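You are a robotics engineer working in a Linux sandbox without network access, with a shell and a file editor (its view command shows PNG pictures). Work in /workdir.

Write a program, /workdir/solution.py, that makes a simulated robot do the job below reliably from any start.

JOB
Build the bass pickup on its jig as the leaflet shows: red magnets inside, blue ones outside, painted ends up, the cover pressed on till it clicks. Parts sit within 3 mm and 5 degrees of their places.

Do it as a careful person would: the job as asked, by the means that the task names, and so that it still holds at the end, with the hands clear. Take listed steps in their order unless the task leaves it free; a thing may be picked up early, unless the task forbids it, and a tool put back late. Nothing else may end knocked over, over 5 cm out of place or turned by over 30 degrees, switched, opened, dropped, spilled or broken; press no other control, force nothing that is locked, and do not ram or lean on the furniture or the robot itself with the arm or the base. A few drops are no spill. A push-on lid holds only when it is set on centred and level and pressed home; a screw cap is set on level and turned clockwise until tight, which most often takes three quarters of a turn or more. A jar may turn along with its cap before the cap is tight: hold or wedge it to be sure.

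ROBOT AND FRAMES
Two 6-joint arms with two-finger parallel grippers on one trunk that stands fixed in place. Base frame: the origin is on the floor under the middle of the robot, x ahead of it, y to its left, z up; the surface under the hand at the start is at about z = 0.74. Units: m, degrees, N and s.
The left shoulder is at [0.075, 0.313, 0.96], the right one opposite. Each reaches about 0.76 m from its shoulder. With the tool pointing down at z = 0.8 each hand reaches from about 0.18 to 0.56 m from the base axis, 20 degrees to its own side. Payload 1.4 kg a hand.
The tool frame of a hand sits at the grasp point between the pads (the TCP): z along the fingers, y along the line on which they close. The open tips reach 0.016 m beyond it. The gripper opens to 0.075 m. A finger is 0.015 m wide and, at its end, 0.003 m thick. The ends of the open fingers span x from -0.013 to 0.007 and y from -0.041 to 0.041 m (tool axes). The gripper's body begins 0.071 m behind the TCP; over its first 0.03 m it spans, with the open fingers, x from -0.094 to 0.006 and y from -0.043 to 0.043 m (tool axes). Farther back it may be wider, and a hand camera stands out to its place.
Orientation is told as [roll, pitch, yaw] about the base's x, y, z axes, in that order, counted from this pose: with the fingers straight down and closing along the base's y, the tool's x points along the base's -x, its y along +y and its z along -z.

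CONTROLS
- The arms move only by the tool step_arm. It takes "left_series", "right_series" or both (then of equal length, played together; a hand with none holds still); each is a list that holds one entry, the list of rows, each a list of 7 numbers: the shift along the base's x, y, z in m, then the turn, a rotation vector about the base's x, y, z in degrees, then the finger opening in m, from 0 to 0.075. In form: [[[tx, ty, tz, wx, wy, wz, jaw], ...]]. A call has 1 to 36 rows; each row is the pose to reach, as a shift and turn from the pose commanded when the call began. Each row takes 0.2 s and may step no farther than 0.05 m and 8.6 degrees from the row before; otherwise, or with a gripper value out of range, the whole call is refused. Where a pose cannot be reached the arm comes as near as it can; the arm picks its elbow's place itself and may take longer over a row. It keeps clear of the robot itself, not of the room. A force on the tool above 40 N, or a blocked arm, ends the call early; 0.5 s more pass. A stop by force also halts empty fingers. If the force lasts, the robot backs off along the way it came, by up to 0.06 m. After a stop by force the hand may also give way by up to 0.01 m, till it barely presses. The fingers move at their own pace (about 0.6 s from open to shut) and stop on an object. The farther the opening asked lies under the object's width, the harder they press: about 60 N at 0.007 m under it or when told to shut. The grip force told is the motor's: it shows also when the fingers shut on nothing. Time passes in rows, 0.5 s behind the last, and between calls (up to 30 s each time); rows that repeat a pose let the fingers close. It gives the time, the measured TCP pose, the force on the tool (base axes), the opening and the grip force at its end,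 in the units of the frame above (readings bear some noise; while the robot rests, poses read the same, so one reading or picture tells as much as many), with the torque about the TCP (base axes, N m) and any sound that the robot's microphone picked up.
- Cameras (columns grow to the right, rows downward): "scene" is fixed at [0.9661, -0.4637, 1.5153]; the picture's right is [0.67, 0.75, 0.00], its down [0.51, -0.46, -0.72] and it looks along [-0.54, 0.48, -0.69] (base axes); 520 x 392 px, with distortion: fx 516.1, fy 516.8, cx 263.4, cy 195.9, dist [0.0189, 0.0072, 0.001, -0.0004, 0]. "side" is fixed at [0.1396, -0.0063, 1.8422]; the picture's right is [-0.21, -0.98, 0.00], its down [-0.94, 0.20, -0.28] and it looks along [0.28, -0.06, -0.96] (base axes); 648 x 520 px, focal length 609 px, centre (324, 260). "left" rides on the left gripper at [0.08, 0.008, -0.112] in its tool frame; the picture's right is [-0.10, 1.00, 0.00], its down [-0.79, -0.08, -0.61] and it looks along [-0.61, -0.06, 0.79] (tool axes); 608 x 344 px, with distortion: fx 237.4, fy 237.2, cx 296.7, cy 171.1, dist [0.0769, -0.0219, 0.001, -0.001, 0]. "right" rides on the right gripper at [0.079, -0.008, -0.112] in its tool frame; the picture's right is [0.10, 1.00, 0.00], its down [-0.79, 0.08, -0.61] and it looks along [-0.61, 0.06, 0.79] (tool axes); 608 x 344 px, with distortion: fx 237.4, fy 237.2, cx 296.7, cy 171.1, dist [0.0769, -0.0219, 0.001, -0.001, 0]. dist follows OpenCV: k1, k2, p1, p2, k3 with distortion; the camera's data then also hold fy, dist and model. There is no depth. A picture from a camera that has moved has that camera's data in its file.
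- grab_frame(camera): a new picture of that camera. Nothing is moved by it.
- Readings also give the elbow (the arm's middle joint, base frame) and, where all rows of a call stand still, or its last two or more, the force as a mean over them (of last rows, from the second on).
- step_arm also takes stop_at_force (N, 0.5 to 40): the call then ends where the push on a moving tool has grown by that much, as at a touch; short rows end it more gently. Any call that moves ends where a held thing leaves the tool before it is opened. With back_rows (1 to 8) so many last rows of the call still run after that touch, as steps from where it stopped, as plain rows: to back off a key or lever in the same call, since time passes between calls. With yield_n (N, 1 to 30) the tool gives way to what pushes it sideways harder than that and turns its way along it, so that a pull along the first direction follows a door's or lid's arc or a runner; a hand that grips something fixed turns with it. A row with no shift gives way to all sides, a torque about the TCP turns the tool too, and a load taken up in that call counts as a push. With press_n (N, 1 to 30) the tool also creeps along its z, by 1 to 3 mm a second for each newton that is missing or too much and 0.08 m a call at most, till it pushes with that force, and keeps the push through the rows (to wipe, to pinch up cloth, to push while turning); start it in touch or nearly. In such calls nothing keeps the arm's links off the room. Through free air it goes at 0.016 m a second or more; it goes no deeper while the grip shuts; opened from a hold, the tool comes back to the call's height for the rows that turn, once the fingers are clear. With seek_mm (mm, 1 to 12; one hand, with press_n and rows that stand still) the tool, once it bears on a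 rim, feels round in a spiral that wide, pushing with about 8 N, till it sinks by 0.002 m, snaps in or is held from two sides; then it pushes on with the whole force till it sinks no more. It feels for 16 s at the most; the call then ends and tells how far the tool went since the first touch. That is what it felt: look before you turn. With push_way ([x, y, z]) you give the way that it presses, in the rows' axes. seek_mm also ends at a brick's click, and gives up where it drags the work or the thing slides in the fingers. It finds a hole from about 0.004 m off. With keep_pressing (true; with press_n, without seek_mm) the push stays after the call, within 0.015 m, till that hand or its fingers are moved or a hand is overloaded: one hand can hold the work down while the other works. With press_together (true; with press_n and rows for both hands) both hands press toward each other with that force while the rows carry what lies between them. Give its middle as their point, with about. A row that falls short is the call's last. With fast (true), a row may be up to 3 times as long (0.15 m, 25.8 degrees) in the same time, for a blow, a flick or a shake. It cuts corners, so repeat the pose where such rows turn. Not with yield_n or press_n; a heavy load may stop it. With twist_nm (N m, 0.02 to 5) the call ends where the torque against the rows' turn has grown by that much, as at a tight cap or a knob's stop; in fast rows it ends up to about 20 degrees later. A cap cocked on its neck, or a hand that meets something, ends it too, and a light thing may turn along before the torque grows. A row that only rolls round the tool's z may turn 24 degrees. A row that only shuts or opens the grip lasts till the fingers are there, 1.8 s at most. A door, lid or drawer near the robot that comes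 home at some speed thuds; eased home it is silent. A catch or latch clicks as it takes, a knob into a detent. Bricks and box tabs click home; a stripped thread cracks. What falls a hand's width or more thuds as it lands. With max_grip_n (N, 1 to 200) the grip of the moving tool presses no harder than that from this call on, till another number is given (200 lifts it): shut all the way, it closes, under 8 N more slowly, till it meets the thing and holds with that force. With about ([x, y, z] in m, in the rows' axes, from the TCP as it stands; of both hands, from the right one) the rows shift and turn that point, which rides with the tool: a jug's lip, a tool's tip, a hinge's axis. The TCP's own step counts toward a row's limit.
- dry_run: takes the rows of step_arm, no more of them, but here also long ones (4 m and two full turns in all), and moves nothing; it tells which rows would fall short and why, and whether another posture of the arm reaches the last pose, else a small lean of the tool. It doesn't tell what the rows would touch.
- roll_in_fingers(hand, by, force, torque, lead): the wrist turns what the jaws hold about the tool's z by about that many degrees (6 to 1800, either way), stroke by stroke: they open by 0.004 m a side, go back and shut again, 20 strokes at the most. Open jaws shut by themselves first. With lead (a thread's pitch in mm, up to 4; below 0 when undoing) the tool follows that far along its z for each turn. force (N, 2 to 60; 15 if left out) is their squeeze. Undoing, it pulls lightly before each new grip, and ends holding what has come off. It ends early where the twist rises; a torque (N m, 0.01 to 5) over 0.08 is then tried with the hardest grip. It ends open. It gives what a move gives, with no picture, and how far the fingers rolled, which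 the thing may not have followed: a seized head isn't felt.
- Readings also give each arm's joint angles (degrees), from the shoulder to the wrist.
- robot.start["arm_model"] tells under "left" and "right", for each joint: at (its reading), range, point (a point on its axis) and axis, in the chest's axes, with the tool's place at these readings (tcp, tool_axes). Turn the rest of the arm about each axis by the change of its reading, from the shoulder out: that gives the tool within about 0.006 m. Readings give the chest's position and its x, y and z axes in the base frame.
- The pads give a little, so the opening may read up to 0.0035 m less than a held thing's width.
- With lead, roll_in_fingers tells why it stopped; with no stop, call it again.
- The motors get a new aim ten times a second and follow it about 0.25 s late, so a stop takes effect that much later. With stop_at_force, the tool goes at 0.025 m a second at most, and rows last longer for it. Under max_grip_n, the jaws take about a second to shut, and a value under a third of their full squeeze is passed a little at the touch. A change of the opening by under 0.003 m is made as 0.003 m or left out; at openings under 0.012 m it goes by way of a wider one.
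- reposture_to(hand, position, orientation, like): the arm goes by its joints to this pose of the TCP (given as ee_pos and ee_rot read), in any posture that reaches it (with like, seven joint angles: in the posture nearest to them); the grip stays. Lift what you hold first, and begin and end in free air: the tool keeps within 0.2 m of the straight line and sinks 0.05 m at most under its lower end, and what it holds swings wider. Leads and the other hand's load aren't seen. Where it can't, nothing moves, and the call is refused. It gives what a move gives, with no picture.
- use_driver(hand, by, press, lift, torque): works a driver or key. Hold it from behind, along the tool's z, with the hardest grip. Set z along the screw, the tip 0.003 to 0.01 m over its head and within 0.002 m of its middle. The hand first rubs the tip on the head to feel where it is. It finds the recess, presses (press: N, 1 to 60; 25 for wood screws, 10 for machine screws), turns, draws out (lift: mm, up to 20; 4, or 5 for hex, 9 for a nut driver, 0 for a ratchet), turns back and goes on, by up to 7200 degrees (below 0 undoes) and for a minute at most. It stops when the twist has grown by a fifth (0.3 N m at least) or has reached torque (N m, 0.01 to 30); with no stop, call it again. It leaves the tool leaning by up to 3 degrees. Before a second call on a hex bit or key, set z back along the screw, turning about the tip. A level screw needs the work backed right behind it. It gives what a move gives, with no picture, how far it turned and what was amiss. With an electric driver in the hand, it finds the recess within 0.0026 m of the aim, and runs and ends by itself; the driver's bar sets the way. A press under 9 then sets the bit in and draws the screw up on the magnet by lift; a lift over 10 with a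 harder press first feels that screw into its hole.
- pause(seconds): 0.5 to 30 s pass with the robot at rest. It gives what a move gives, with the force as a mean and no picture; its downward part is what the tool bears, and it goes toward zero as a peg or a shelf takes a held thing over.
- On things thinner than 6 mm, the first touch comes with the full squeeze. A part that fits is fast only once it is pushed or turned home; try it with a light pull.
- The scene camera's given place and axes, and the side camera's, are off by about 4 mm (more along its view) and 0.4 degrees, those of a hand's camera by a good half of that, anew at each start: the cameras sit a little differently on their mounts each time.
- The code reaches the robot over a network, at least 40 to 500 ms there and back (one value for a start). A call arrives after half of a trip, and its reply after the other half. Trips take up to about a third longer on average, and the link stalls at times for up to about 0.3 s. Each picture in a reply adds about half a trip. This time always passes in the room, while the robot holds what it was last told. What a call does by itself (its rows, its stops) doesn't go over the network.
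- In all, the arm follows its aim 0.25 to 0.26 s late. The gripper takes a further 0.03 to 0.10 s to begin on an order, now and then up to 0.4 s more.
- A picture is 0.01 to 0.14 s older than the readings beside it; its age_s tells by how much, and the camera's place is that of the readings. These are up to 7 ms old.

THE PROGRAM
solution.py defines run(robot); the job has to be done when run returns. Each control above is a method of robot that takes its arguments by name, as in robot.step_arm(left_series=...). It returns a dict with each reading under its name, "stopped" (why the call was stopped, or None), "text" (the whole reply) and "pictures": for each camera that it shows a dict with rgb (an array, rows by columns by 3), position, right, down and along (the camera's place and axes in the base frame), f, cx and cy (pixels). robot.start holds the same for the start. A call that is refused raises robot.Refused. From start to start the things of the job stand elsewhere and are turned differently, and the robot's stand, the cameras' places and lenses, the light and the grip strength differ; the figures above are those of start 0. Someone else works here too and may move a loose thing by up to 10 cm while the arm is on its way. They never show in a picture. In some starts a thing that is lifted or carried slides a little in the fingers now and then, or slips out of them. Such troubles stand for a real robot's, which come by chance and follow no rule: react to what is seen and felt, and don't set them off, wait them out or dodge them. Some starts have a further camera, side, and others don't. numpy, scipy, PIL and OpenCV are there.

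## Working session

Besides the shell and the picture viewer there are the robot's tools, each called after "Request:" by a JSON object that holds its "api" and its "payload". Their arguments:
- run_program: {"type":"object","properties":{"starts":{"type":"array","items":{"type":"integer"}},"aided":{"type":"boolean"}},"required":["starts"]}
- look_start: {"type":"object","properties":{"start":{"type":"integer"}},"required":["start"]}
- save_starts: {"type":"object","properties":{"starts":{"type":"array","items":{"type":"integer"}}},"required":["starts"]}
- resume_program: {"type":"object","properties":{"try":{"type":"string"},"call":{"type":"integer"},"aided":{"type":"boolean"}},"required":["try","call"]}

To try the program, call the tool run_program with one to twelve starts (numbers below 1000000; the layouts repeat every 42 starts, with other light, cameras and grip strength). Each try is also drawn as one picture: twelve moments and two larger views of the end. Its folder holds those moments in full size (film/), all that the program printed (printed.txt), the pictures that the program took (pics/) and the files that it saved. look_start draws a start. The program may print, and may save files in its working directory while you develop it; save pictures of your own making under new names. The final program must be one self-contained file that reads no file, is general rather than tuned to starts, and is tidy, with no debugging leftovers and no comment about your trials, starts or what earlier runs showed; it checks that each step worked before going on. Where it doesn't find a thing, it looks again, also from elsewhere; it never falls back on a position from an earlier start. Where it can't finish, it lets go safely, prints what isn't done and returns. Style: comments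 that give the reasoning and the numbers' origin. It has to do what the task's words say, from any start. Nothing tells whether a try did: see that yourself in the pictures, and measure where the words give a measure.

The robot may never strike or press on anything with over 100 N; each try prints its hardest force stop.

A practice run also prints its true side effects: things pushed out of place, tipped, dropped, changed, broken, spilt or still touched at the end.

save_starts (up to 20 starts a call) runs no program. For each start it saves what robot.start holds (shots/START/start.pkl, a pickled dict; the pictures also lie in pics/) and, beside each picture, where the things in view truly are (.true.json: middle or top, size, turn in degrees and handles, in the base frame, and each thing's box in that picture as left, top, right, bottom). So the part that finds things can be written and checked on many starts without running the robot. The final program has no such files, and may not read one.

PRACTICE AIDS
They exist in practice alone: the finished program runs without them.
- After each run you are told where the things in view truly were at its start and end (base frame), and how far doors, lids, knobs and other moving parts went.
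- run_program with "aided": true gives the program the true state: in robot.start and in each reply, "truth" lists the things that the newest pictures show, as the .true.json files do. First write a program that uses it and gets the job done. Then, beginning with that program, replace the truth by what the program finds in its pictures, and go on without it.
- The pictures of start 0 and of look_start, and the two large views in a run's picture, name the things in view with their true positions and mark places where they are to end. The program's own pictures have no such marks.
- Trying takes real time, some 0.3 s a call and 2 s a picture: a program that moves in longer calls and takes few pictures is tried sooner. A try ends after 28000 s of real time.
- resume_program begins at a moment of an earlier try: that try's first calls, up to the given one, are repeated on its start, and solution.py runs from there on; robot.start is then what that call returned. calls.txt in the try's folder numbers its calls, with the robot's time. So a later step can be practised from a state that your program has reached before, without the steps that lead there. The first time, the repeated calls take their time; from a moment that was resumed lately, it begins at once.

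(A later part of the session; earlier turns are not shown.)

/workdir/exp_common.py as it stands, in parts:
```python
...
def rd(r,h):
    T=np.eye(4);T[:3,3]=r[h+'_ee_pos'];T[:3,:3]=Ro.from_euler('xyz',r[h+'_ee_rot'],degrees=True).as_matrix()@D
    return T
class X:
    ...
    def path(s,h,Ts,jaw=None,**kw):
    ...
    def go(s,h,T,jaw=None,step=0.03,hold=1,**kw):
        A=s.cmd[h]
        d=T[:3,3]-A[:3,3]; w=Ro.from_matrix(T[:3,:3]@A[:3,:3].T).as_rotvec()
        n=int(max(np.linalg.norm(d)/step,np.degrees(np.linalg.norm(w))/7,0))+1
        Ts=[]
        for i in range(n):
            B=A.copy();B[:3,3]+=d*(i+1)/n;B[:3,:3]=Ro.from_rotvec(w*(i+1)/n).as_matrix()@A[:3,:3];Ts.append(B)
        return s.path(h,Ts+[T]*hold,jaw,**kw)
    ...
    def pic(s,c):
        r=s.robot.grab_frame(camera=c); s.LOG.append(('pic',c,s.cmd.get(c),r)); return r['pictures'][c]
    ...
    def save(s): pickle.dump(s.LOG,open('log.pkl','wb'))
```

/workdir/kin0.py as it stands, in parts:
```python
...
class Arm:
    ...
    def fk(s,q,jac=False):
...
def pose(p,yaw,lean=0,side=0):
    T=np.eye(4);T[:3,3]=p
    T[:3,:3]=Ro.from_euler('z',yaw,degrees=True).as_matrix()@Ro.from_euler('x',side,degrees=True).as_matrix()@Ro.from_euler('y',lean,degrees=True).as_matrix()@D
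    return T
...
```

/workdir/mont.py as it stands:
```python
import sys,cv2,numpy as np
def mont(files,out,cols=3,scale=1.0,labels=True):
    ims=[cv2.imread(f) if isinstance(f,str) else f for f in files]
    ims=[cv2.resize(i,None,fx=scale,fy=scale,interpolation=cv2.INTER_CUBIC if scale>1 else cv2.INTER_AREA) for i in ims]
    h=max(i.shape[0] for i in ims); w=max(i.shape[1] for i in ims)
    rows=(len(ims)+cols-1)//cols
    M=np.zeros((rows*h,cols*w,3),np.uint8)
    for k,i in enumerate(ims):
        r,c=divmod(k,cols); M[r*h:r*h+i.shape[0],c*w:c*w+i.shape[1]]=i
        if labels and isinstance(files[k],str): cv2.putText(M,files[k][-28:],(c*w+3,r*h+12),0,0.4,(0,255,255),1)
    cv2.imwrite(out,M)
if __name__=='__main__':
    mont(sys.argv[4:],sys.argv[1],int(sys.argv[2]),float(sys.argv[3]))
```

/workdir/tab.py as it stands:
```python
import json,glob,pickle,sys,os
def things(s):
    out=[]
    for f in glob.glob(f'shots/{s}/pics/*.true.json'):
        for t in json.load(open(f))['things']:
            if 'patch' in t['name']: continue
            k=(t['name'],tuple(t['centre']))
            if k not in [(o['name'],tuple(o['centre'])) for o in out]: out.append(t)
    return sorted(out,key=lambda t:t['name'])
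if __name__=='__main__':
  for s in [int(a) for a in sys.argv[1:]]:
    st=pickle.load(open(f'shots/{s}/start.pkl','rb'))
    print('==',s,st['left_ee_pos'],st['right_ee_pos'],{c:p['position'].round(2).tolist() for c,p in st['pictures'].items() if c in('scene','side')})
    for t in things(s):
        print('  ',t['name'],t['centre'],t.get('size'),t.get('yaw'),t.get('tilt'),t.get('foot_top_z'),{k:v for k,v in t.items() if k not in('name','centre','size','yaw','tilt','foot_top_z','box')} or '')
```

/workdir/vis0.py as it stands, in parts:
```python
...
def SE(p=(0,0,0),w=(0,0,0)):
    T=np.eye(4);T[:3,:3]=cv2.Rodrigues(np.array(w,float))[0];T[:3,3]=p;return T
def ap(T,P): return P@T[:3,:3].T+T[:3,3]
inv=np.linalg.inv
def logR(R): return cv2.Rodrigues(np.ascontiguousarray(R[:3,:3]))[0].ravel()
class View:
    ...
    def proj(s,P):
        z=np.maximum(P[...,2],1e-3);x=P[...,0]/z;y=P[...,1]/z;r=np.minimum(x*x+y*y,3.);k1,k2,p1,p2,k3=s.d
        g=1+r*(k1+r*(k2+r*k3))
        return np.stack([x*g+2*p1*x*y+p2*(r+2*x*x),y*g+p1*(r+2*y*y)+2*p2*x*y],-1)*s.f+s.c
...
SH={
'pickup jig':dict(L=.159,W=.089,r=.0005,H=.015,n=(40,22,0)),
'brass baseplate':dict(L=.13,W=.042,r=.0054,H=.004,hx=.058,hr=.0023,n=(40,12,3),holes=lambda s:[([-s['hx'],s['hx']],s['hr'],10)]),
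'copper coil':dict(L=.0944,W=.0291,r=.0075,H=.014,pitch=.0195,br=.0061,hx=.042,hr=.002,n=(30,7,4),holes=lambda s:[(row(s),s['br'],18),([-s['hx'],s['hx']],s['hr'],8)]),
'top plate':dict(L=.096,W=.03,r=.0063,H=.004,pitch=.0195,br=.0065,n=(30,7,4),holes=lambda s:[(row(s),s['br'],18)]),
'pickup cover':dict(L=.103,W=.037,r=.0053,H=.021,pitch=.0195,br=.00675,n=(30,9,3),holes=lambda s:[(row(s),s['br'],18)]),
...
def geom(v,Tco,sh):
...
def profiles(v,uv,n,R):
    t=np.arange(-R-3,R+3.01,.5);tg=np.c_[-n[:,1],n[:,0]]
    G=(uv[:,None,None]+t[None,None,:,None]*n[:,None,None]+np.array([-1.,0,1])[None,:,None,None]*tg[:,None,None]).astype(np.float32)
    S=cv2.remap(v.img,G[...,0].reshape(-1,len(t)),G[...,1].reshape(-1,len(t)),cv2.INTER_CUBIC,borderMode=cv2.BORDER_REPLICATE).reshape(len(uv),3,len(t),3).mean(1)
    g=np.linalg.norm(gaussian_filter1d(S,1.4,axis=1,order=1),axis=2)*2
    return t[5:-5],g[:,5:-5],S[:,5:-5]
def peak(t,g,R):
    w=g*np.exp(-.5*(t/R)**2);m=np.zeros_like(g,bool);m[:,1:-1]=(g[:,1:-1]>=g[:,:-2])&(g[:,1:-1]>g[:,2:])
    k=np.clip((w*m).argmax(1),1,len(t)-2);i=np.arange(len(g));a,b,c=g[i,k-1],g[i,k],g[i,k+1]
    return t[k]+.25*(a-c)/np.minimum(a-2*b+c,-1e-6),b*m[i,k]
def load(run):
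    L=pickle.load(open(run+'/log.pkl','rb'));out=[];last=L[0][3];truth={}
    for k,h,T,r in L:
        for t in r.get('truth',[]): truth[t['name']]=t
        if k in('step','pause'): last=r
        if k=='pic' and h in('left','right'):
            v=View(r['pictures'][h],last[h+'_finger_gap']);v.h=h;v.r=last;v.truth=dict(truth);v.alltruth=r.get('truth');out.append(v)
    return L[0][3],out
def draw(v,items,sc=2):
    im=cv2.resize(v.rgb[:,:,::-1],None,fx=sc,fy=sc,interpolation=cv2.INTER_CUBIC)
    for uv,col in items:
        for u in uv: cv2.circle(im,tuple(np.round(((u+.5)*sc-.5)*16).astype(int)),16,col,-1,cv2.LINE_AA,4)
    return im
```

```bash
cd /workdir && cat > t1.py <<'E'
from vis0 import *
from kin0 import Arm
from scipy.optimize import least_squares
import sys
np.set_printoptions(precision=2,suppress=True,linewidth=190,floatmode='fixed',sign=' ')
run=sys.argv[1]
st,V=load(run);h='left';a=Arm(st['arm_model'][h],np.array(st['chest position']));XC=inv(rd(st,h))@View(st['pictures'][h]).T
L=pickle.load(open(run+'/log.pkl','rb'));C=[l[2] for l in L if l[0]=='pic']
# dense homography-free check: fit jig edges + magnet board
J=SE([.47,.05,.74],[0,0,-np.pi/2]);B=SE([.47,-.165,.74],[0,0,-np.pi/2])
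SH['pickup jig'].update(L=.1593,W=.0886);SH['magnet board'].update(r=.0067)
def fit(v,T,Rs):
    for R in Rs:
        ms=[]
        for n,O in(('pickup jig',J),('magnet board',B)):
            P,uv,nn,K,sep,ok=geom(v,inv(T)@O,SH[n]);ok&=(K==0)&(uv[:,1]<215)&(np.abs(uv[:,0]-300)<62)|(K==0)&ok&(uv[:,1]<135)
            t,g,S=profiles(v,uv[ok],nn[ok],R);d,b=peak(t,g,R);gd=b>5
            ms.append((ap(O,P[ok][gd]),(uv[ok]+d[:,None]*nn[ok])[gd],nn[ok][gd]))
        P,e,nn=[np.vstack(z) for z in zip(*ms)]
        r=least_squares(lambda x:((v.proj(ap(inv(T@SE(x[:3]*.1,x[3:])),P))-e)*nn).sum(1),np.zeros(6),loss='cauchy',f_scale=.4);T=T@SE(r.x[:3]*.1,r.x[3:])
    return T,np.median(np.abs(r.fun)),len(P)
E=SE(w=np.radians([1,-3,-2]));p=V[0].T[:3,3];E[:3,3]=p-E[:3,:3]@p
T,_,_=fit(V[0],E@V[0].T,(16,12,8,5,3,2));E=T@inv(V[0].T)
from mont import mont
mont([draw(V[0],[(geom(V[0],inv(T)@O,SH[n])[1],(0,255,0)) for n,O in(('pickup jig',J),('magnet board',B))])],'v/a.png',1)
for v,c in list(zip(V,C))[:32]:
    T,m,n=fit(v,E@v.T,(5,3,2));Tt=inv(E)@T@inv(XC);Tr=v.T@inv(XC);Te=rd(v.r,h)
    qj=np.radians(np.array(v.r[h+'_joint angles'])[[0,1,3,4,5,6]]);Tj=a.fk(qj)
    print('%.2f'%m,n,'cam-cmd',(Tr-c)[:3,3]*1e3,'true-cmd',(Tt-c)[:3,3]*1e3,'fk-cmd',(Tj-c)[:3,3]*1e3,'ee-cam',(Te-Tr)[:3,3]*1e3,'rot true-read',np.degrees(logR(Tt@inv(Tr))))
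E
python3 t1.py runs/011_start15
```

```text
0.07 95 cam-cmd [ 2.44 -3.72 14.41] true-cmd [ 2.44 -3.73 14.41] fk-cmd [ 2.35 -3.45 13.74] ee-cam [-0.14  0.02 -0.11] rot true-read [ 0.00 -0.00 -0.00]
0.06 97 cam-cmd [ 2.59 -3.77 14.78] true-cmd [ 2.26 -3.60 14.69] fk-cmd [ 2.26 -4.05 14.56] ee-cam [-0.29  0.17 -0.28] rot true-read [ 0.00 -0.19 -0.01]
0.09 97 cam-cmd [ 1.94 -4.01 14.22] true-cmd [ 1.74 -3.41 14.32] fk-cmd [ 1.03 -3.93 13.70] ee-cam [-0.34  0.51 -0.02] rot true-read [-0.02 -0.15  0.10]
0.06 97 cam-cmd [ 1.06 -2.84 12.65] true-cmd [ 0.91 -2.46 12.44] fk-cmd [ 0.92 -2.50 12.06] ee-cam [ 0.04  0.34 -0.25] rot true-read [-0.02 -0.14  0.02]
0.06 98 cam-cmd [ 2.92 -2.71 14.12] true-cmd [ 2.64 -2.48 13.81] fk-cmd [ 2.39 -2.03 13.19] ee-cam [-0.52  0.51 -0.62] rot true-read [ 0.04 -0.09 -0.01]
0.08 97 cam-cmd [ 2.82 -2.95 14.05] true-cmd [ 2.11 -2.56 13.97] fk-cmd [ 2.55 -2.82 13.59] ee-cam [-0.46  0.09 -0.40] rot true-read [-0.04 -0.31  0.02]
0.07 98 cam-cmd [ 2.03 -3.49 13.78] true-cmd [ 1.49 -2.69 14.02] fk-cmd [ 1.71 -3.31 13.57] ee-cam [-0.11  0.47 -0.30] rot true-read [-0.07 -0.34  0.05]
0.05 97 cam-cmd [ 1.03 -2.81 13.09] true-cmd [ 0.28 -2.43 13.01] fk-cmd [ 0.63 -2.28 12.64] ee-cam [-0.53  0.32 -0.26] rot true-read [-0.01 -0.15 -0.04]
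0.08 98 cam-cmd [ 0.82 -2.96 11.96] true-cmd [ 0.00 -2.33 11.80] fk-cmd [ 1.00 -2.37 11.91] ee-cam [-0.26  0.21 -0.30] rot true-read [-0.07 -0.21  0.04]
0.08 100 cam-cmd [ 0.98 -3.22 13.10] true-cmd [ 0.16 -2.68 12.89] fk-cmd [ 0.54 -2.74 12.71] ee-cam [-0.25  0.20 -0.40] rot true-read [-0.04 -0.21  0.05]
0.06 96 cam-cmd [ 0.69 -3.57 13.05] true-cmd [ 0.00 -2.83 12.78] fk-cmd [ 0.32 -2.71 12.27] ee-cam [-0.17  0.38 -0.21] rot true-read [-0.06 -0.14 -0.02]
0.07 98 cam-cmd [ 1.20 -2.88 13.93] true-cmd [ 0.46 -2.13 13.83] fk-cmd [ 0.66 -2.92 13.48] ee-cam [-0.00  0.04 -0.16] rot true-read [-0.13 -0.20  0.05]
0.06 98 cam-cmd [ 2.10 -3.43 14.33] true-cmd [ 1.37 -2.78 14.06] fk-cmd [ 1.70 -3.23 13.87] ee-cam [-0.41  0.31 -0.32] rot true-read [-0.01  0.04  0.01]
0.08 98 cam-cmd [ 2.16 -4.10 14.66] true-cmd [ 1.13 -3.15 14.38] fk-cmd [ 1.87 -4.02 14.25] ee-cam [-0.77  0.22 -0.33] rot true-read [-0.08 -0.13  0.04]
0.06 100 cam-cmd [ 2.40 -4.23 15.70] true-cmd [ 1.44 -3.29 15.38] fk-cmd [ 1.85 -4.25 15.44] ee-cam [-0.62  0.18 -0.33] rot true-read [-0.09 -0.20  0.03]
0.07 97 cam-cmd [ 2.23 -2.87 14.68] true-cmd [ 1.30 -1.99 14.28] fk-cmd [ 2.11 -2.87 14.02] ee-cam [-0.34 -0.07 -0.34] rot true-read [-0.08 -0.05 -0.04]
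0.06 95 cam-cmd [ 1.96 -2.88 14.08] true-cmd [ 0.76 -2.03 13.56] fk-cmd [ 1.58 -3.13 13.68] ee-cam [-0.33  0.26 -0.38] rot true-read [-0.09  0.03 -0.01]
0.07 81 cam-cmd [ 0.89 -2.66  9.84] true-cmd [-0.66 -1.71  9.48] fk-cmd [ 0.53 -2.34  9.61] ee-cam [-0.29  0.34  0.02] rot true-read [-0.02  0.11 -0.07]
0.05 80 cam-cmd [ 2.33 -1.60 12.84] true-cmd [ 0.96 -0.91 12.14] fk-cmd [ 2.17 -1.51 12.59] ee-cam [-0.24 -0.11 -0.23] rot true-read [-0.04  0.34 -0.04]
0.06 76 cam-cmd [ 2.84 -2.91 12.43] true-cmd [ 1.05 -2.06 11.85] fk-cmd [ 2.66 -2.28 12.03] ee-cam [-0.43  0.19 -0.29] rot true-read [ 0.00  0.41 -0.04]Traceback (most recent call last):
  File "/workdir/t1.py", line 27, in <module>
    T,m,n=fit(v,E@v.T,(5,3,2));Tt=inv(E)@T@inv(XC);Tr=v.T@inv(XC);Te=rd(v.r,h)
          ~~~^^^^^^^^^^^^^^^^^
  File "/workdir/t1.py", line 17, in fit
    t,g,S=profiles(v,uv[ok],nn[ok],R);d,b=peak(t,g,R);gd=b>5
          ~~~~~~~~^^^^^^^^^^^^^^^^^^^
  File "/workdir/vis0.py", line 65, in profiles
    S=cv2.remap(v.img,G[...,0].reshape(-1,len(t)),G[...,1].reshape(-1,len(t)),cv2.INTER_CUBIC,borderMode=cv2.BORDER_REPLICATE).reshape(len(uv),3,len(t),3).mean(1)
      ~~~~~~~~~^^^^^^^^^^^^^^^^^^^^^^^^^^^^^^^^^^^^^^^^^^^^^^^^^^^^^^^^^^^^^^^^^^^^^^^^^^^^^^^^^^^^^^^^^^^^^^^^^^^^^^^^^^^^^^^
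cv2.error: OpenCV(4.12.0) /io/opencv/modules/imgproc/src/imgwarp.cpp:1703: error: (-215:Assertion failed) !_map1.empty() in function 'remap'
```

View /workdir/v/a.png

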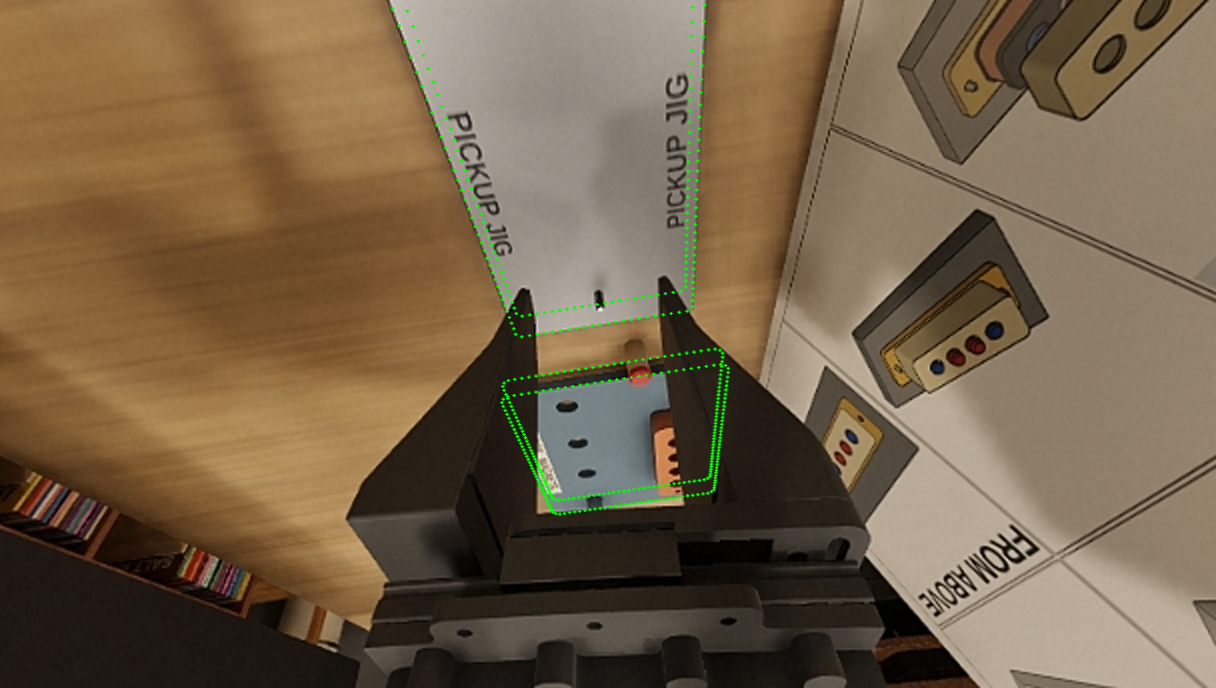

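```bash
cd /workdir && cat > solution.py <<'E'
import sys; sys.path.insert(0,'/workdir')
from exp_common import *
from vis0 import View,inv
np.set_printoptions(precision=2,suppress=True,linewidth=170,floatmode='fixed',sign=' ')
def run(robot):
    x=X(robot); h='left'; a=x.arm[h]; rng=np.random.default_rng(1)
    XC=inv(rd(robot.start,h))@View(robot.start['pictures'][h]).T
    x.go('right',pose([.28,-.35,.98],0,0))
    x.go(h,pose([.38,.2,.92],0,0),jaw=.04)
    x.go(h,pose([.44,.07,.86],-90,-10),hold=3)
    T0=pose([.465,.07,.81],-90,-10)
    x.go(h,T0,hold=3);q0=np.degrees(x.q(h,T0))
    def now(): return np.degrees(x.q(h,View(x.pic(h)).T@inv(XC)))
    def mv(Q,hold=2,**kw):
        x.path(h,[a.fk(np.radians(q)) for q in list(Q)+[Q[-1]]*hold],**kw)
        return now()
    sg=np.array([1,-1,-1,1,1,1.]);L=np.array([.45,1.3,.7,.9,.8,.75])
    q=mv([q0+sg*(L*2+1)*f for f in(.5,1,1,.7,.45,.25,.15,.1,.05,0)],3)
    for k in range(5):
        q=mv([q0]);print('zero',(q-q0)*sg,x.r['left_mean force'],x.r['left_moment'])
    for j in(2,3,4,1):
        c=q.copy();q=mv([c]);c=q.copy()
        for k in range(11):
            c[j]-=sg[j]*(.2 if j!=1 else .3);p=q;q=mv([c]);print('joint',j,'lag',(q-c)*sg,'moved',(p-q)*sg,x.r['left_mean force'],x.r['left_moment'])
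    for k in range(14):
        d=np.zeros(6);d[3:]=rng.uniform(-.5,.5,3)
        p=q;q=mv([p+d+np.sign(d)*np.array([0,0,0,.6,.7,.6])]);print('wrist step',d[3:],'err',q-p-d)
    for k in range(14):
        d=np.zeros(6);d[3:]=rng.uniform(-.5,.5,3)
        p=q;q=mv([p+d*2.5+np.sign(d)*np.array([0,0,0,.8,.9,.75]),p+d]);print('wrist pulse',d[3:],'err',q-p-d)
    x.save()
E
```

```text
(no output)
```

Request:
{"api": "run_program", "payload": {"starts": [15], "aided": true}}

```text
start 15: the program ran to its end; ended at 123 s after 168 calls; force stops 0; side effects: none; picture: runs/012_start15/film.png
truly, at the start (base frame, m): brass baseplate middle [0.383, 0.312, 0.754], turned -90.0 degrees; copper coil middle [0.505, -0.165, 0.759], turned -90.0 degrees; short magnet middle [0.378, -0.107, 0.752], turned -50.0 degrees; tall magnet middle [0.485, -0.066, 0.753], turned 158.0 degrees; tall magnet middle [0.378, -0.248, 0.753], turned 49.0 degrees; short magnet middle [0.44, -0.231, 0.756], turned -90.0 degrees; top plate middle [0.477, 0.262, 0.759], turned 0.0 degrees; pickup cover middle [0.477, 0.192, 0.76], turned 0.0 degrees; pickup jig middle [0.47, 0.05, 0.753], turned -90.0 degrees; plate board middle [0.47, 0.265, 0.748], turned -90.0 degrees; magnet board middle [0.47, -0.165, 0.746], turned -90.0 degrees; pickup leaflet middle [0.634, 0.05, 0.883], turned -90.0 degrees; red patch plug middle [0.46, 0.435, 0.747], turned -178.0 degrees; yellow patch plug middle [0.46, -0.336, 0.747], turned 2.0 degrees; red patch plug middle [0.5, 0.435, 0.747], turned -178.0 degrees; yellow patch plug middle [0.5, -0.336, 0.747], turned 2.0 degrees
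truly, at the end (base frame, m): brass baseplate middle [0.383, 0.312, 0.754], turned -90.0 degrees; copper coil middle [0.505, -0.165, 0.759], turned -90.0 degrees; short magnet middle [0.378, -0.107, 0.752], turned -50.0 degrees; tall magnet middle [0.485, -0.066, 0.753], turned 158.0 degrees; tall magnet middle [0.378, -0.248, 0.753], turned 49.0 degrees; short magnet middle [0.44, -0.231, 0.756], turned -90.0 degrees; top plate middle [0.477, 0.262, 0.759], turned 0.0 degrees; pickup cover middle [0.477, 0.192, 0.76], turned 0.0 degrees; pickup jig middle [0.47, 0.05, 0.753], turned -90.0 degrees; pickup leaflet middle [0.634, 0.05, 0.883], turned -90.0 degrees; plate board middle [0.47, 0.265, 0.748], turned -90.0 degrees; magnet board middle [0.47, -0.165, 0.746], turned -90.0 degrees; yellow patch plug middle [0.46, -0.336, 0.747], turned 2.0 degrees; yellow patch plug middle [0.5, -0.336, 0.747], turned 2.0 degrees; guitar neck middle [0.765, 0.1, 0.872], turned 90.0 degrees; middle fret middle [0.765, 0.1, 0.885], slid to 0.0 (shut 0.0, open 0.002)
truly, parts that move: middle fret slides from 0 (shut) to 2 (open) mm: 0 at the start, 0 to 0 on the way, 0 at the end
.01] [-1.09, 0.78, 0.45] [0.0, -0.01, 0.02]
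joint 1 lag [-0.03  1.53 -0.04  0.03  0.02 -0.02] moved [ 0.01  0.05  0.03 -0.02  0.00  0.02] [-0.61, 0.43, 0.71] [0.0, -0.01, -0.03]
joint 1 lag [-0.06  1.45 -0.02  0.03  0.02 -0.00] moved [ 0.04  0.38 -0.02  0.01  0.00 -0.02] [-0.73, 0.59, 0.76] [0.03, 0.01, 0.01]
joint 1 lag [-0.02  1.66 -0.20 -0.02  0.04 -0.02] moved [-0.04  0.09  0.17  0.05 -0.02  0.01] [-0.16, 0.12, 0.88] [0.0, 0.0, 0.02]
wrist step [ 0.01  0.45 -0.36] err [-0.03  0.08  0.02  0.02 -0.17 -0.20]
wrist step [ 0.45 -0.19 -0.08] err [ 0.01 -0.02  0.06 -0.11 -0.05  0.03]
wrist step [ 0.33 -0.09  0.05] err [-0.01 -0.01 -0.01  0.32 -0.22  0.07]
wrist step [-0.47  0.25  0.04] err [ 0.01  0.00 -0.02  0.38 -0.05 -0.01]
wrist step [-0.17  0.29 -0.20] err [-0.03  0.04 -0.10  0.05  0.03  0.06]
wrist step [-0.05 -0.37 -0.10] err [ 0.07 -0.01  0.03  0.04  0.14  0.12]
wrist step [-0.30 -0.24  0.25] err [ 0.05 -0.02 -0.02  0.21  0.24 -0.13]
wrist step [-0.22 -0.01  0.48] err [-0.04  0.02  0.01 -0.01 -0.12 -0.03]
wrist step [ 0.46  0.22  0.04] err [-0.03 -0.03  0.04 -0.03  0.15 -0.03]
wrist step [-0.22 -0.34  0.47] err [-0.02  0.03 -0.03  0.21  0.04 -0.01]
wrist step [ 0.02 -0.38  0.12] err [ 0.04 -0.03  0.03  0.11  0.09 -0.13]
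wrist step [ 0.28  0.11  0.42] err [-0.04 -0.08  0.14 -0.34  0.11 -0.07]
wrist step [-0.46  0.03 -0.04] err [-0.02  0.05 -0.03 -0.02  0.01 -0.05]
wrist step [-0.44  0.14  0.35] err [-0.03  0.04 -0.13  0.50 -0.02 -0.08]
wrist pulse [ 0.09 -0.24  0.34] err [-0.03 -0.03  0.04  0.08  0.12 -0.01]
wrist pulse [ 0.01  0.01  0.25] err [ 0.05 -0.00 -0.01  0.00  0.01 -0.10]
wrist pulse [-0.35  0.32  0.18] err [-0.01 -0.00 -0.03  0.35 -0.14 -0.18]
wrist pulse [ 0.29 -0.31  0.30] err [-0.00  0.00  0.05  0.12  0.05 -0.11]
wrist pulse [-0.31 -0.42  0.36] err [ 0.03 -0.01  0.03  0.21  0.10  0.06]
wrist pulse [ 0.36  0.38 -0.03] err [-0.02  0.04 -0.10  0.26 -0.18 -0.02]
wrist pulse [-0.23 -0.49  0.15] err [-0.05 -0.07  0.10  0.03  0.09 -0.12]
wrist pulse [ 0.22  0.34 -0.22] err [-0.02  0.04 -0.04 -0.09 -0.09  0.04]
wrist pulse [-0.28  0.14  0.31] err [ 0.05 -0.03  0.05  0.26 -0.05 -0.09]
wrist pulse [ 0.46 -0.35 -0.02] err [-0.03  0.09 -0.09 -0.14  0.10 -0.06]
wrist pulse [ 0.39 -0.08  0.09] err [ 0.03 -0.08  0.11  0.15  0.05 -0.03]
wrist pulse [-0.48  0.17  0.42] err [-0.03  0.02 -0.06  0.06 -0.14 -0.10]
wrist pulse [ 0.33  0.39  0.16] err [-0.01 -0.01  0.03 -0.11 -0.14 -0.11]
wrist pulse [-0.25  0.27 -0.29] err [ 0.00  0.04 -0.10  0.25 -0.06  0.17]
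```

```bash
cd /workdir && cat runs/012_start15/printed.txt
```

```text
zero [ 0.47  1.51  0.47  0.58  0.84  0.52] [-0.15, -0.48, 0.71] [0.05, 0.02, 0.03]
zero [ 0.45  1.48  0.47  0.58  0.84  0.52] [0.05, -0.46, 0.76] [0.02, 0.03, 0.06]
zero [ 0.44  1.39  0.58  0.63  0.84  0.53] [-0.02, -0.33, 0.98] [0.03, -0.01, 0.06]
zero [ 0.43  1.40  0.54  0.63  0.83  0.53] [-0.14, -0.06, 0.54] [0.03, 0.03, -0.01]
zero [ 0.42  1.38  0.53  0.62  0.83  0.53] [-0.36, -0.19, 0.76] [0.05, -0.01, 0.03]
joint 2 lag [ 0.02  0.02  0.16 -0.02  0.00 -0.00] moved [-0.02 -0.02  0.04  0.02 -0.00  0.00] [0.95, -0.61, 0.18] [-0.01, 0.02, 0.03]
joint 2 lag [ 0.08  0.06 -0.21 -0.09  0.03  0.01] moved [-0.06 -0.04  0.57  0.07 -0.03 -0.01] [1.48, -1.0, -0.07] [-0.01, -0.01, 0.01]
joint 2 lag [ 0.08  0.07 -0.02 -0.09  0.03 -0.00] moved [-0.00 -0.00  0.00 -0.00  0.00  0.01] [0.42, 0.09, 0.14] [-0.02, -0.02, 0.01]
joint 2 lag [ 0.11  0.10  0.04 -0.06  0.01  0.02] moved [-0.02 -0.03  0.14 -0.02  0.02 -0.02] [1.68, -1.34, 0.22] [0.0, 0.03, -0.03]
joint 2 lag [ 0.03  0.06  0.30  0.00 -0.05  0.01] moved [ 0.08  0.04 -0.06 -0.07  0.06  0.02] [0.65, -0.34, 0.09] [-0.01, 0.0, 0.01]
joint 2 lag [ 0.05  0.06  0.48  0.00  0.01  0.02] moved [-0.03  0.00  0.02  0.00 -0.05 -0.01] [0.51, 0.05, 0.42] [-0.02, 0.01, 0.01]
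joint 2 lag [ 0.11  0.07  0.66 -0.01  0.00  0.02] moved [-0.06 -0.01  0.02  0.01  0.00 -0.00] [0.29, -0.58, 0.44] [-0.03, -0.02, -0.02]
joint 2 lag [ 0.10  0.06  0.84 -0.02  0.01  0.02] moved [ 0.01  0.01  0.02  0.01 -0.00  0.00] [1.2, -0.97, 0.38] [0.02, -0.03, 0.0]
joint 2 lag [ 0.03  0.11  0.12 -0.04  0.02 -0.04] moved [ 0.07 -0.04  0.92  0.02 -0.01  0.06] [1.39, -1.03, 0.47] [-0.04, 0.03, -0.01]
joint 2 lag [-0.04  0.02  0.36  0.00 -0.02 -0.02] moved [ 0.07  0.09 -0.04 -0.04  0.03 -0.02] [1.03, -0.38, 0.23] [-0.02, -0.01, 0.0]
joint 2 lag [ 0.02 -0.02  0.61  0.04  0.03 -0.00] moved [-0.06  0.04 -0.05 -0.03 -0.05 -0.02] [0.33, -0.24, -0.21] [-0.03, 0.0, 0.01]
joint 3 lag [ 0.02  0.04 -0.06  0.16  0.00 -0.02] moved [-0.02 -0.04  0.06  0.04 -0.00  0.02] [-1.36, 0.7, -0.27] [0.0, -0.03, 0.0]
joint 3 lag [-0.07  0.06  0.00  0.41 -0.08 -0.03] moved [ 0.09 -0.03 -0.06 -0.06  0.08  0.01] [-0.52, 0.1, 0.06] [0.0, -0.02, -0.01]
joint 3 lag [-0.01  0.07 -0.00  0.59 -0.03 -0.01] moved [-0.06 -0.01  0.00  0.03 -0.05 -0.02] [0.36, -0.19, 0.03] [0.04, 0.02, -0.01]
joint 3 lag [-0.04  0.06  0.01  0.79 -0.03 -0.02] moved [ 0.03  0.00 -0.01 -0.00  0.00  0.01] [-0.39, 0.31, -0.05] [-0.02, 0.02, -0.01]
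joint 3 lag [-0.01  0.04  0.05  1.01 -0.03 -0.01] moved [-0.03  0.02 -0.05 -0.02  0.00 -0.01] [-0.93, 0.95, 0.41] [0.03, 0.02, 0.0]
joint 3 lag [ 0.01  0.11 -0.10  0.79 -0.05 -0.00] moved [-0.01 -0.07  0.16  0.42  0.02 -0.01] [-0.07, -0.31, -0.13] [0.03, 0.03, 0.01]
joint 3 lag [ 0.03  0.09 -0.06  1.00 -0.04  0.01] moved [-0.02  0.03 -0.04 -0.02 -0.01 -0.01] [-0.9, 0.15, -0.15] [-0.03, 0.04, 0.02]
joint 3 lag [-0.04  0.08 -0.04  1.08 -0.10 -0.01] moved [ 0.07  0.01 -0.02  0.12  0.06  0.02] [-0.47, 0.45, 0.15] [0.03, 0.05, -0.04]
joint 3 lag [ 0.07  0.08  0.00  0.53 -0.04  0.03] moved [-0.11 -0.00 -0.05  0.75 -0.06 -0.04] [0.72, -0.15, 0.27] [0.0, 0.02, 0.03]
joint 3 lag [ 0.02  0.05  0.04  0.74 -0.04  0.03] moved [ 0.05  0.03 -0.04 -0.01  0.00  0.00] [-0.13, 0.2, 0.06] [0.02, 0.03, 0.0]
joint 3 lag [ 0.02  0.05  0.03  0.93 -0.04  0.03] moved [-0.00 -0.00  0.01  0.01 -0.00  0.00] [-0.67, 0.14, 0.29] [0.02, 0.04, -0.01]
joint 4 lag [ 0.07  0.02 -0.05 -0.03  0.17 -0.02] moved [-0.07 -0.02  0.05  0.03  0.03  0.02] [0.16, 0.33, -0.13] [0.04, 0.06, -0.02]
joint 4 lag [-0.07  0.02 -0.06 -0.04  0.29  0.01] moved [ 0.14 -0.00  0.02  0.02  0.08 -0.03] [-0.06, 0.16, -0.32] [-0.02, -0.03, 0.0]
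joint 4 lag [-0.07  0.00 -0.02 -0.03  0.48 -0.00] moved [ 0.01  0.02 -0.04 -0.02  0.00  0.01] [0.03, 0.01, -0.06] [0.02, 0.03, 0.02]
joint 4 lag [-0.01 -0.01  0.03  0.02  0.68 -0.04] moved [-0.06  0.01 -0.05 -0.05  0.01  0.04] [0.26, -0.14, -0.13] [0.05, -0.01, 0.04]
joint 4 lag [ 0.05 -0.00  0.00  0.00  0.88 -0.03] moved [-0.06 -0.01  0.02  0.01  0.00 -0.01] [-0.05, 0.0, 0.0] [-0.01, 0.0, 0.01]
joint 4 lag [ 0.01 -0.02 -0.01 -0.01  0.49  0.01] moved [ 0.04  0.02  0.01  0.01  0.59 -0.04] [0.23, -0.2, 0.06] [0.02, -0.04, 0.04]
joint 4 lag [ 0.01 -0.02  0.00 -0.00  0.67  0.01] moved [ 0.00  0.00 -0.01 -0.01  0.02 -0.00] [-0.67, 0.36, -0.09] [0.03, -0.03, 0.04]
joint 4 lag [ 0.05 -0.01 -0.00 -0.01  0.86  0.01] moved [-0.04 -0.01  0.01  0.01  0.00  0.00] [0.06, 0.11, 0.35] [0.01, 0.01, -0.02]
joint 4 lag [-0.00  0.01  0.01  0.04  0.45  0.01] moved [ 0.05 -0.02 -0.01 -0.05  0.61  0.00] [-0.06, -0.1, -0.1] [0.01, -0.01, -0.01]
joint 4 lag [ 0.04  0.00  0.00  0.03  0.63  0.00] moved [-0.04  0.01  0.00  0.01  0.02  0.00] [0.26, 0.46, 0.08] [-0.02, 0.0, -0.02]
joint 4 lag [ 0.04  0.01  0.00  0.03  0.83  0.00] moved [ 0.00 -0.00  0.00  0.00  0.00  0.00] [-0.05, -0.35, -0.02] [0.04, 0.0, 0.01]
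joint 1 lag [-0.04  0.29 -0.01 -0.01 -0.00 -0.00] moved [ 0.04  0.01  0.01  0.01  0.00  0.00] [0.02, 0.07, -0.13] [0.04, 0.05, -0.01]
joint 1 lag [-0.03  0.54  0.04  0.03  0.02  0.00] moved [-0.01  0.05 -0.05 -0.04 -0.02 -0.00] [-1.25, 0.65, 0.62] [0.0, -0.01, 0.01]
joint 1 lag [-0.08  0.85  0.01  0.00  0.02 -0.01] moved [ 0.05 -0.00  0.03  0.02  0.00  0.01] [-0.56, 0.24, 0.44] [0.04, 0.0, -0.01]
joint 1 lag [-0.18  1.16 -0.06 -0.02 -0.05 -0.03] moved [ 0.10 -0.01  0.06  0.03  0.06  0.02] [-0.14, 0.04, 0.56] [-0.03, -0.01, 0.0]
joint 1 lag [-0.07  1.38  0.07  0.05 -0.00 -0.01] moved [-0.10  0.08 -0.12 -0.08 -0.04 -0.02] [-1.08, 0.45, 0.53] [0.02, -0.04, -0.01]
joint 1 lag [-0.11  1.67  0.02  0.02 -0.00 -0.01] moved [ 0.04  0.00  0.05  0.03  0.00  0.00] [-0.49, 0.24, 0.65] [0.0, 0.0, -0.02]
joint 1 lag [-0.07  0.98  0.01  0.04  0.03 -0.01] moved [-0.03  1.00  0.01 -0.01 -0.03  0.00] [-1.33, 1.28, 0.52] [0.0, 0.02, 0.0]
joint 1 lag [-0.01  1.28 -0.01  0.02  0.03 -0.00] moved [-0.06  0.00  0.02  0.02  0.00 -0.01] [-1.09, 0.78, 0.45] [0.0, -0.01, 0.02]
joint 1 lag [-0.03  1.53 -0.04  0.03  0.02 -0.02] moved [ 0.01  0.05  0.03 -0.02  0.00  0.02] [-0.61, 0.43, 0.71] [0.0, -0.01, -0.03]
joint 1 lag [-0.06  1.45 -0.02  0.03  0.02 -0.00] moved [ 0.04  0.38 -0.02  0.01  0.00 -0.02] [-0.73, 0.59, 0.76] [0.03, 0.01, 0.01]
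joint 1 lag [-0.02  1.66 -0.20 -0.02  0.04 -0.02] moved [-0.04  0.09  0.17  0.05 -0.02  0.01] [-0.16, 0.12, 0.88] [0.0, 0.0, 0.02]
wrist step [ 0.01  0.45 -0.36] err [-0.03  0.08  0.02  0.02 -0.17 -0.20]
wrist step [ 0.45 -0.19 -0.08] err [ 0.01 -0.02  0.06 -0.11 -0.05  0.03]
wrist step [ 0.33 -0.09  0.05] err [-0.01 -0.01 -0.01  0.32 -0.22  0.07]
wrist step [-0.47  0.25  0.04] err [ 0.01  0.00 -0.02  0.38 -0.05 -0.01]
wrist step [-0.17  0.29 -0.20] err [-0.03  0.04 -0.10  0.05  0.03  0.06]
wrist step [-0.05 -0.37 -0.10] err [ 0.07 -0.01  0.03  0.04  0.14  0.12]
wrist step [-0.30 -0.24  0.25] err [ 0.05 -0.02 -0.02  0.21  0.24 -0.13]
wrist step [-0.22 -0.01  0.48] err [-0.04  0.02  0.01 -0.01 -0.12 -0.03]
wrist step [ 0.46  0.22  0.04] err [-0.03 -0.03  0.04 -0.03  0.15 -0.03]
wrist step [-0.22 -0.34  0.47] err [-0.02  0.03 -0.03  0.21  0.04 -0.01]
wrist step [ 0.02 -0.38  0.12] err [ 0.04 -0.03  0.03  0.11  0.09 -0.13]
wrist step [ 0.28  0.11  0.42] err [-0.04 -0.08  0.14 -0.34  0.11 -0.07]
wrist step [-0.46  0.03 -0.04] err [-0.02  0.05 -0.03 -0.02  0.01 -0.05]
wrist step [-0.44  0.14  0.35] err [-0.03  0.04 -0.13  0.50 -0.02 -0.08]
wrist pulse [ 0.09 -0.24  0.34] err [-0.03 -0.03  0.04  0.08  0.12 -0.01]
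wrist pulse [ 0.01  0.01  0.25] err [ 0.05 -0.00 -0.01  0.00  0.01 -0.10]
wrist pulse [-0.35  0.32  0.18] err [-0.01 -0.00 -0.03  0.35 -0.14 -0.18]
wrist pulse [ 0.29 -0.31  0.30] err [-0.00  0.00  0.05  0.12  0.05 -0.11]
wrist pulse [-0.31 -0.42  0.36] err [ 0.03 -0.01  0.03  0.21  0.10  0.06]
wrist pulse [ 0.36  0.38 -0.03] err [-0.02  0.04 -0.10  0.26 -0.18 -0.02]
wrist pulse [-0.23 -0.49  0.15] err [-0.05 -0.07  0.10  0.03  0.09 -0.12]
wrist pulse [ 0.22  0.34 -0.22] err [-0.02  0.04 -0.04 -0.09 -0.09  0.04]
wrist pulse [-0.28  0.14  0.31] err [ 0.05 -0.03  0.05  0.26 -0.05 -0.09]
wrist pulse [ 0.46 -0.35 -0.02] err [-0.03  0.09 -0.09 -0.14  0.10 -0.06]
wrist pulse [ 0.39 -0.08  0.09] err [ 0.03 -0.08  0.11  0.15  0.05 -0.03]
wrist pulse [-0.48  0.17  0.42] err [-0.03  0.02 -0.06  0.06 -0.14 -0.10]
wrist pulse [ 0.33  0.39  0.16] err [-0.01 -0.01  0.03 -0.11 -0.14 -0.11]
wrist pulse [-0.25  0.27 -0.29] err [ 0.00  0.04 -0.10  0.25 -0.06  0.17]
```

```bash
cd /workdir
python3 cal.py 2>&1 | grep -v '^ *\[' | head -24
cat > solution.py <<'E'
import sys; sys.path.insert(0,'/workdir')
from exp_common import *
def run(robot):
    x=X(robot)
    x.go('right',pose([.26,-.36,.96],0,0),step=.045,jaw=0.)
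    for h,s in(('left',1),('right',-1)):
        for p,yaw,lean in(([.40,.12*s,.92],0,10),([.42,.33*s,.91],0,10)):
            x.go(h,pose(p,yaw,lean),jaw=0.,step=.045,hold=3);x.pic(h)
            if x.r['stopped'] or 'reach' in x.r['text']: print(x.r['text'])
    x.save()
E
python3 - <<'E'
from tab import things
import numpy as np,json,glob
for s in range(42):
    T=[]
    for f in glob.glob(f'shots/{s}/pics/*.true.json'): T+=json.load(open(f))['things']
    g=lambda n:[t for t in T if t['name']==n]
    j=g('pickup jig');l=g('pickup leaflet')
    print(s,j and j[0]['centre'][:2],l and (np.round(np.array(l[0]['centre'])-j[0]['centre'],3).tolist(),l[0]['yaw']) if j else None,end=' | ')
E
```

```text
left off rms [1.24 1.4  2.21 0.23 0.23 0.2 ]
    off [ 0.69 -1.81  2.89 -3.13  0.95 -1.69] sag deg/Nm [0. 0. 0. 0. 0. 0.] lash [0. 0. 0. 0. 0. 0.] mount [0. 0. 0.] [0. 0. 0.] base [0. 0. 0.] [0. 0. 0.]
left off+mount rms [1.08 1.11 1.66 0.23 0.23 0.2 ]
    off [ 0.7  -1.3   2.72 -3.47  0.95 -1.23] sag deg/Nm [0. 0. 0. 0. 0. 0.] lash [0. 0. 0. 0. 0. 0.] mount [ 1.    0.73 -3.52] [-0.   -0.28  0.35] base [0. 0. 0.] [0. 0. 0.]
left +sag rms [0.72 1.07 0.8  0.2  0.26 0.2 ]
    off [ 0.67 -3.04  3.05 -3.2   0.9  -1.22] sag deg/Nm [ 0.    0.14 -0.07  0.23  0.35 -0.  ] lash [0. 0. 0. 0. 0. 0.] mount [ 0.96 -0.21 -1.8 ] [ 0.01 -0.28  0.4 ] base [0. 0. 0.] [0. 0. 0.]
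left +lash rms [0.66 0.75 0.8  0.19 0.25 0.06]
    off [ 0.66 -3.05  2.74 -3.3   0.87 -1.22] sag deg/Nm [ 0.    0.15  0.01  0.08  0.24 -0.  ] lash [-0.13 -0.07 -0.03 -0.07 -0.1  -0.05] mount [ 1.01  0.28 -2.09] [ 0.01 -0.24  0.39] base [0. 0. 0.] [0. 0. 0.]
left +base rms [0.23 0.32 0.26 0.07 0.1  0.03]
    off [-0.71  0.08  0.55 -2.62  0.68 -1.53] sag deg/Nm [-0.    0.05 -0.    0.25  0.21  0.  ] lash [-0.17 -0.04 -0.   -0.05 -0.11 -0.05] mount [ 1.19  0.24 -2.24] [-0.05 -0.39  0.48] base [ 0.8  -0.53 -0.28] [ 0.07 -0.76 -0.85]
right off rms [2.81 3.   1.54 0.26 0.41 0.15]
    off [-0.16  1.72 -2.47  2.45  0.55 -0.02] sag deg/Nm [0. 0. 0. 0. 0. 0.] lash [0. 0. 0. 0. 0. 0.] mount [0. 0. 0.] [0. 0. 0.] base [0. 0. 0.] [0. 0. 0.]
right off+mount rms [2.05 2.65 0.77 0.14 0.24 0.14]
    off [-0.4   1.35 -2.54  3.15  0.74  0.16] sag deg/Nm [0. 0. 0. 0. 0. 0.] lash [0. 0. 0. 0. 0. 0.] mount [0.62 1.47 4.66] [-0.45  0.33 -0.22] base [0. 0. 0.] [0. 0. 0.]
right +sag rms [1.13 2.7  0.58 0.14 0.16 0.13]
    off [-0.36  3.03 -2.35  2.6   0.57 -0.02] sag deg/Nm [-0.   -0.1  -0.08  0.46 -0.28  0.  ] lash [0. 0. 0. 0. 0. 0.] mount [0.16 2.11 0.7 ] [-0.27  0.15 -0.12] base [0. 0. 0.] [0. 0. 0.]
right +lash rms [0.89 2.05 0.67 0.1  0.12 0.19]
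    off [-0.29  2.82 -2.85  2.79  0.58 -0.01] sag deg/Nm [ 0.   -0.09  0.02  0.13 -0.41 -0.  ] lash [-0.18  0.02  0.12 -0.09 -0.09  0.01] mount [0.15 2.16 1.4 ] [-0.32  0.16 -0.1 ] base [0. 0. 0.] [0. 0. 0.]
right +base rms [0.98 1.04 0.39 0.07 0.12 0.12]
    off [-2.81  1.8  -1.46  1.86  0.63  0.34] sag deg/Nm [ 0.   -0.02  0.17  0.14  0.06 -0.  ] lash [-0.09 -0.12  0.   -0.04 -0.07  0.03] mount [ 0.6   1.45 -0.28] [-0.41  0.11 -0.07] base [2.58 1.96 0.55] [ 0.27 -0.66  2.86]
0 [] None | 1 [0.47, -0.05] ([0.164, 0.0, 0.13], -90.0) | 2 [] None | 3 [] None | 4 [0.47, -0.1] ([0.164, 0.0, 0.13], -90.0) | 5 [0.47, -0.1] ([0.164, 0.0, 0.13], -90.0) | 6 [0.47, -0.1] ([0.167, 0.017, 0.13], -89.0) | 7 [0.47, 0.05] ([0.159, -0.046, 0.13], -90.0) | 8 [0.47, 0.05] ([0.164, 0.0, 0.13], -90.0) | 9 [0.52, -0.05] [] | 10 [0.47, 0.05] ([0.168, 0.009, 0.13], -90.0) | 11 [] None | 12 [0.47, 0.1] ([0.164, 0.0, 0.13], -90.0) | 13 [0.47, 0.1] [] | 14 [0.52, -0.1] [] | 15 [0.47, 0.05] ([0.164, 0.0, 0.13], -90.0) | 16 [0.47, 0.05] ([0.164, 0.0, 0.13], -90.0) | 17 [0.47, -0.05] ([0.161, 0.017, 0.13], -90.0) | 18 [] None | 19 [] None | 20 [] None | 21 [0.47, -0.05] ([0.164, 0.0, 0.13], -90.0) | 22 [] None | 23 [0.47, 0.1] [] | 24 [0.52, 0.0] [] | 25 [] None | 26 [0.47, 0.0] ([0.164, 0.0, 0.13], -90.0) | 27 [0.52, 0.1] ([0.164, 0.0, 0.13], -90.0) | 28 [0.52, 0.1] [] | 29 [0.47, 0.05] ([0.164, 0.0, 0.13], -90.0) | 30 [0.47, -0.05] [] | 31 [] None | 32 [0.47, -0.05] ([0.164, 0.0, 0.13], -90.0) | 33 [0.47, 0.0] ([0.164, 0.0, 0.13], -90.0) | 34 [0.52, -0.1] ([0.168, 0.019, 0.13], -90.0) | 35 [] None | 36 [0.52, 0.0] [] | 37 [0.52, -0.05] ([0.164, 0.019, 0.13], -90.0) | 38 [0.47, -0.05] ([0.164, 0.0, 0.13], -90.0) | 39 [0.52, -0.05] ([0.164, 0.0, 0.13], -90.0) | 40 [] None | 41 [0.47, 0.05] [] | 
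```

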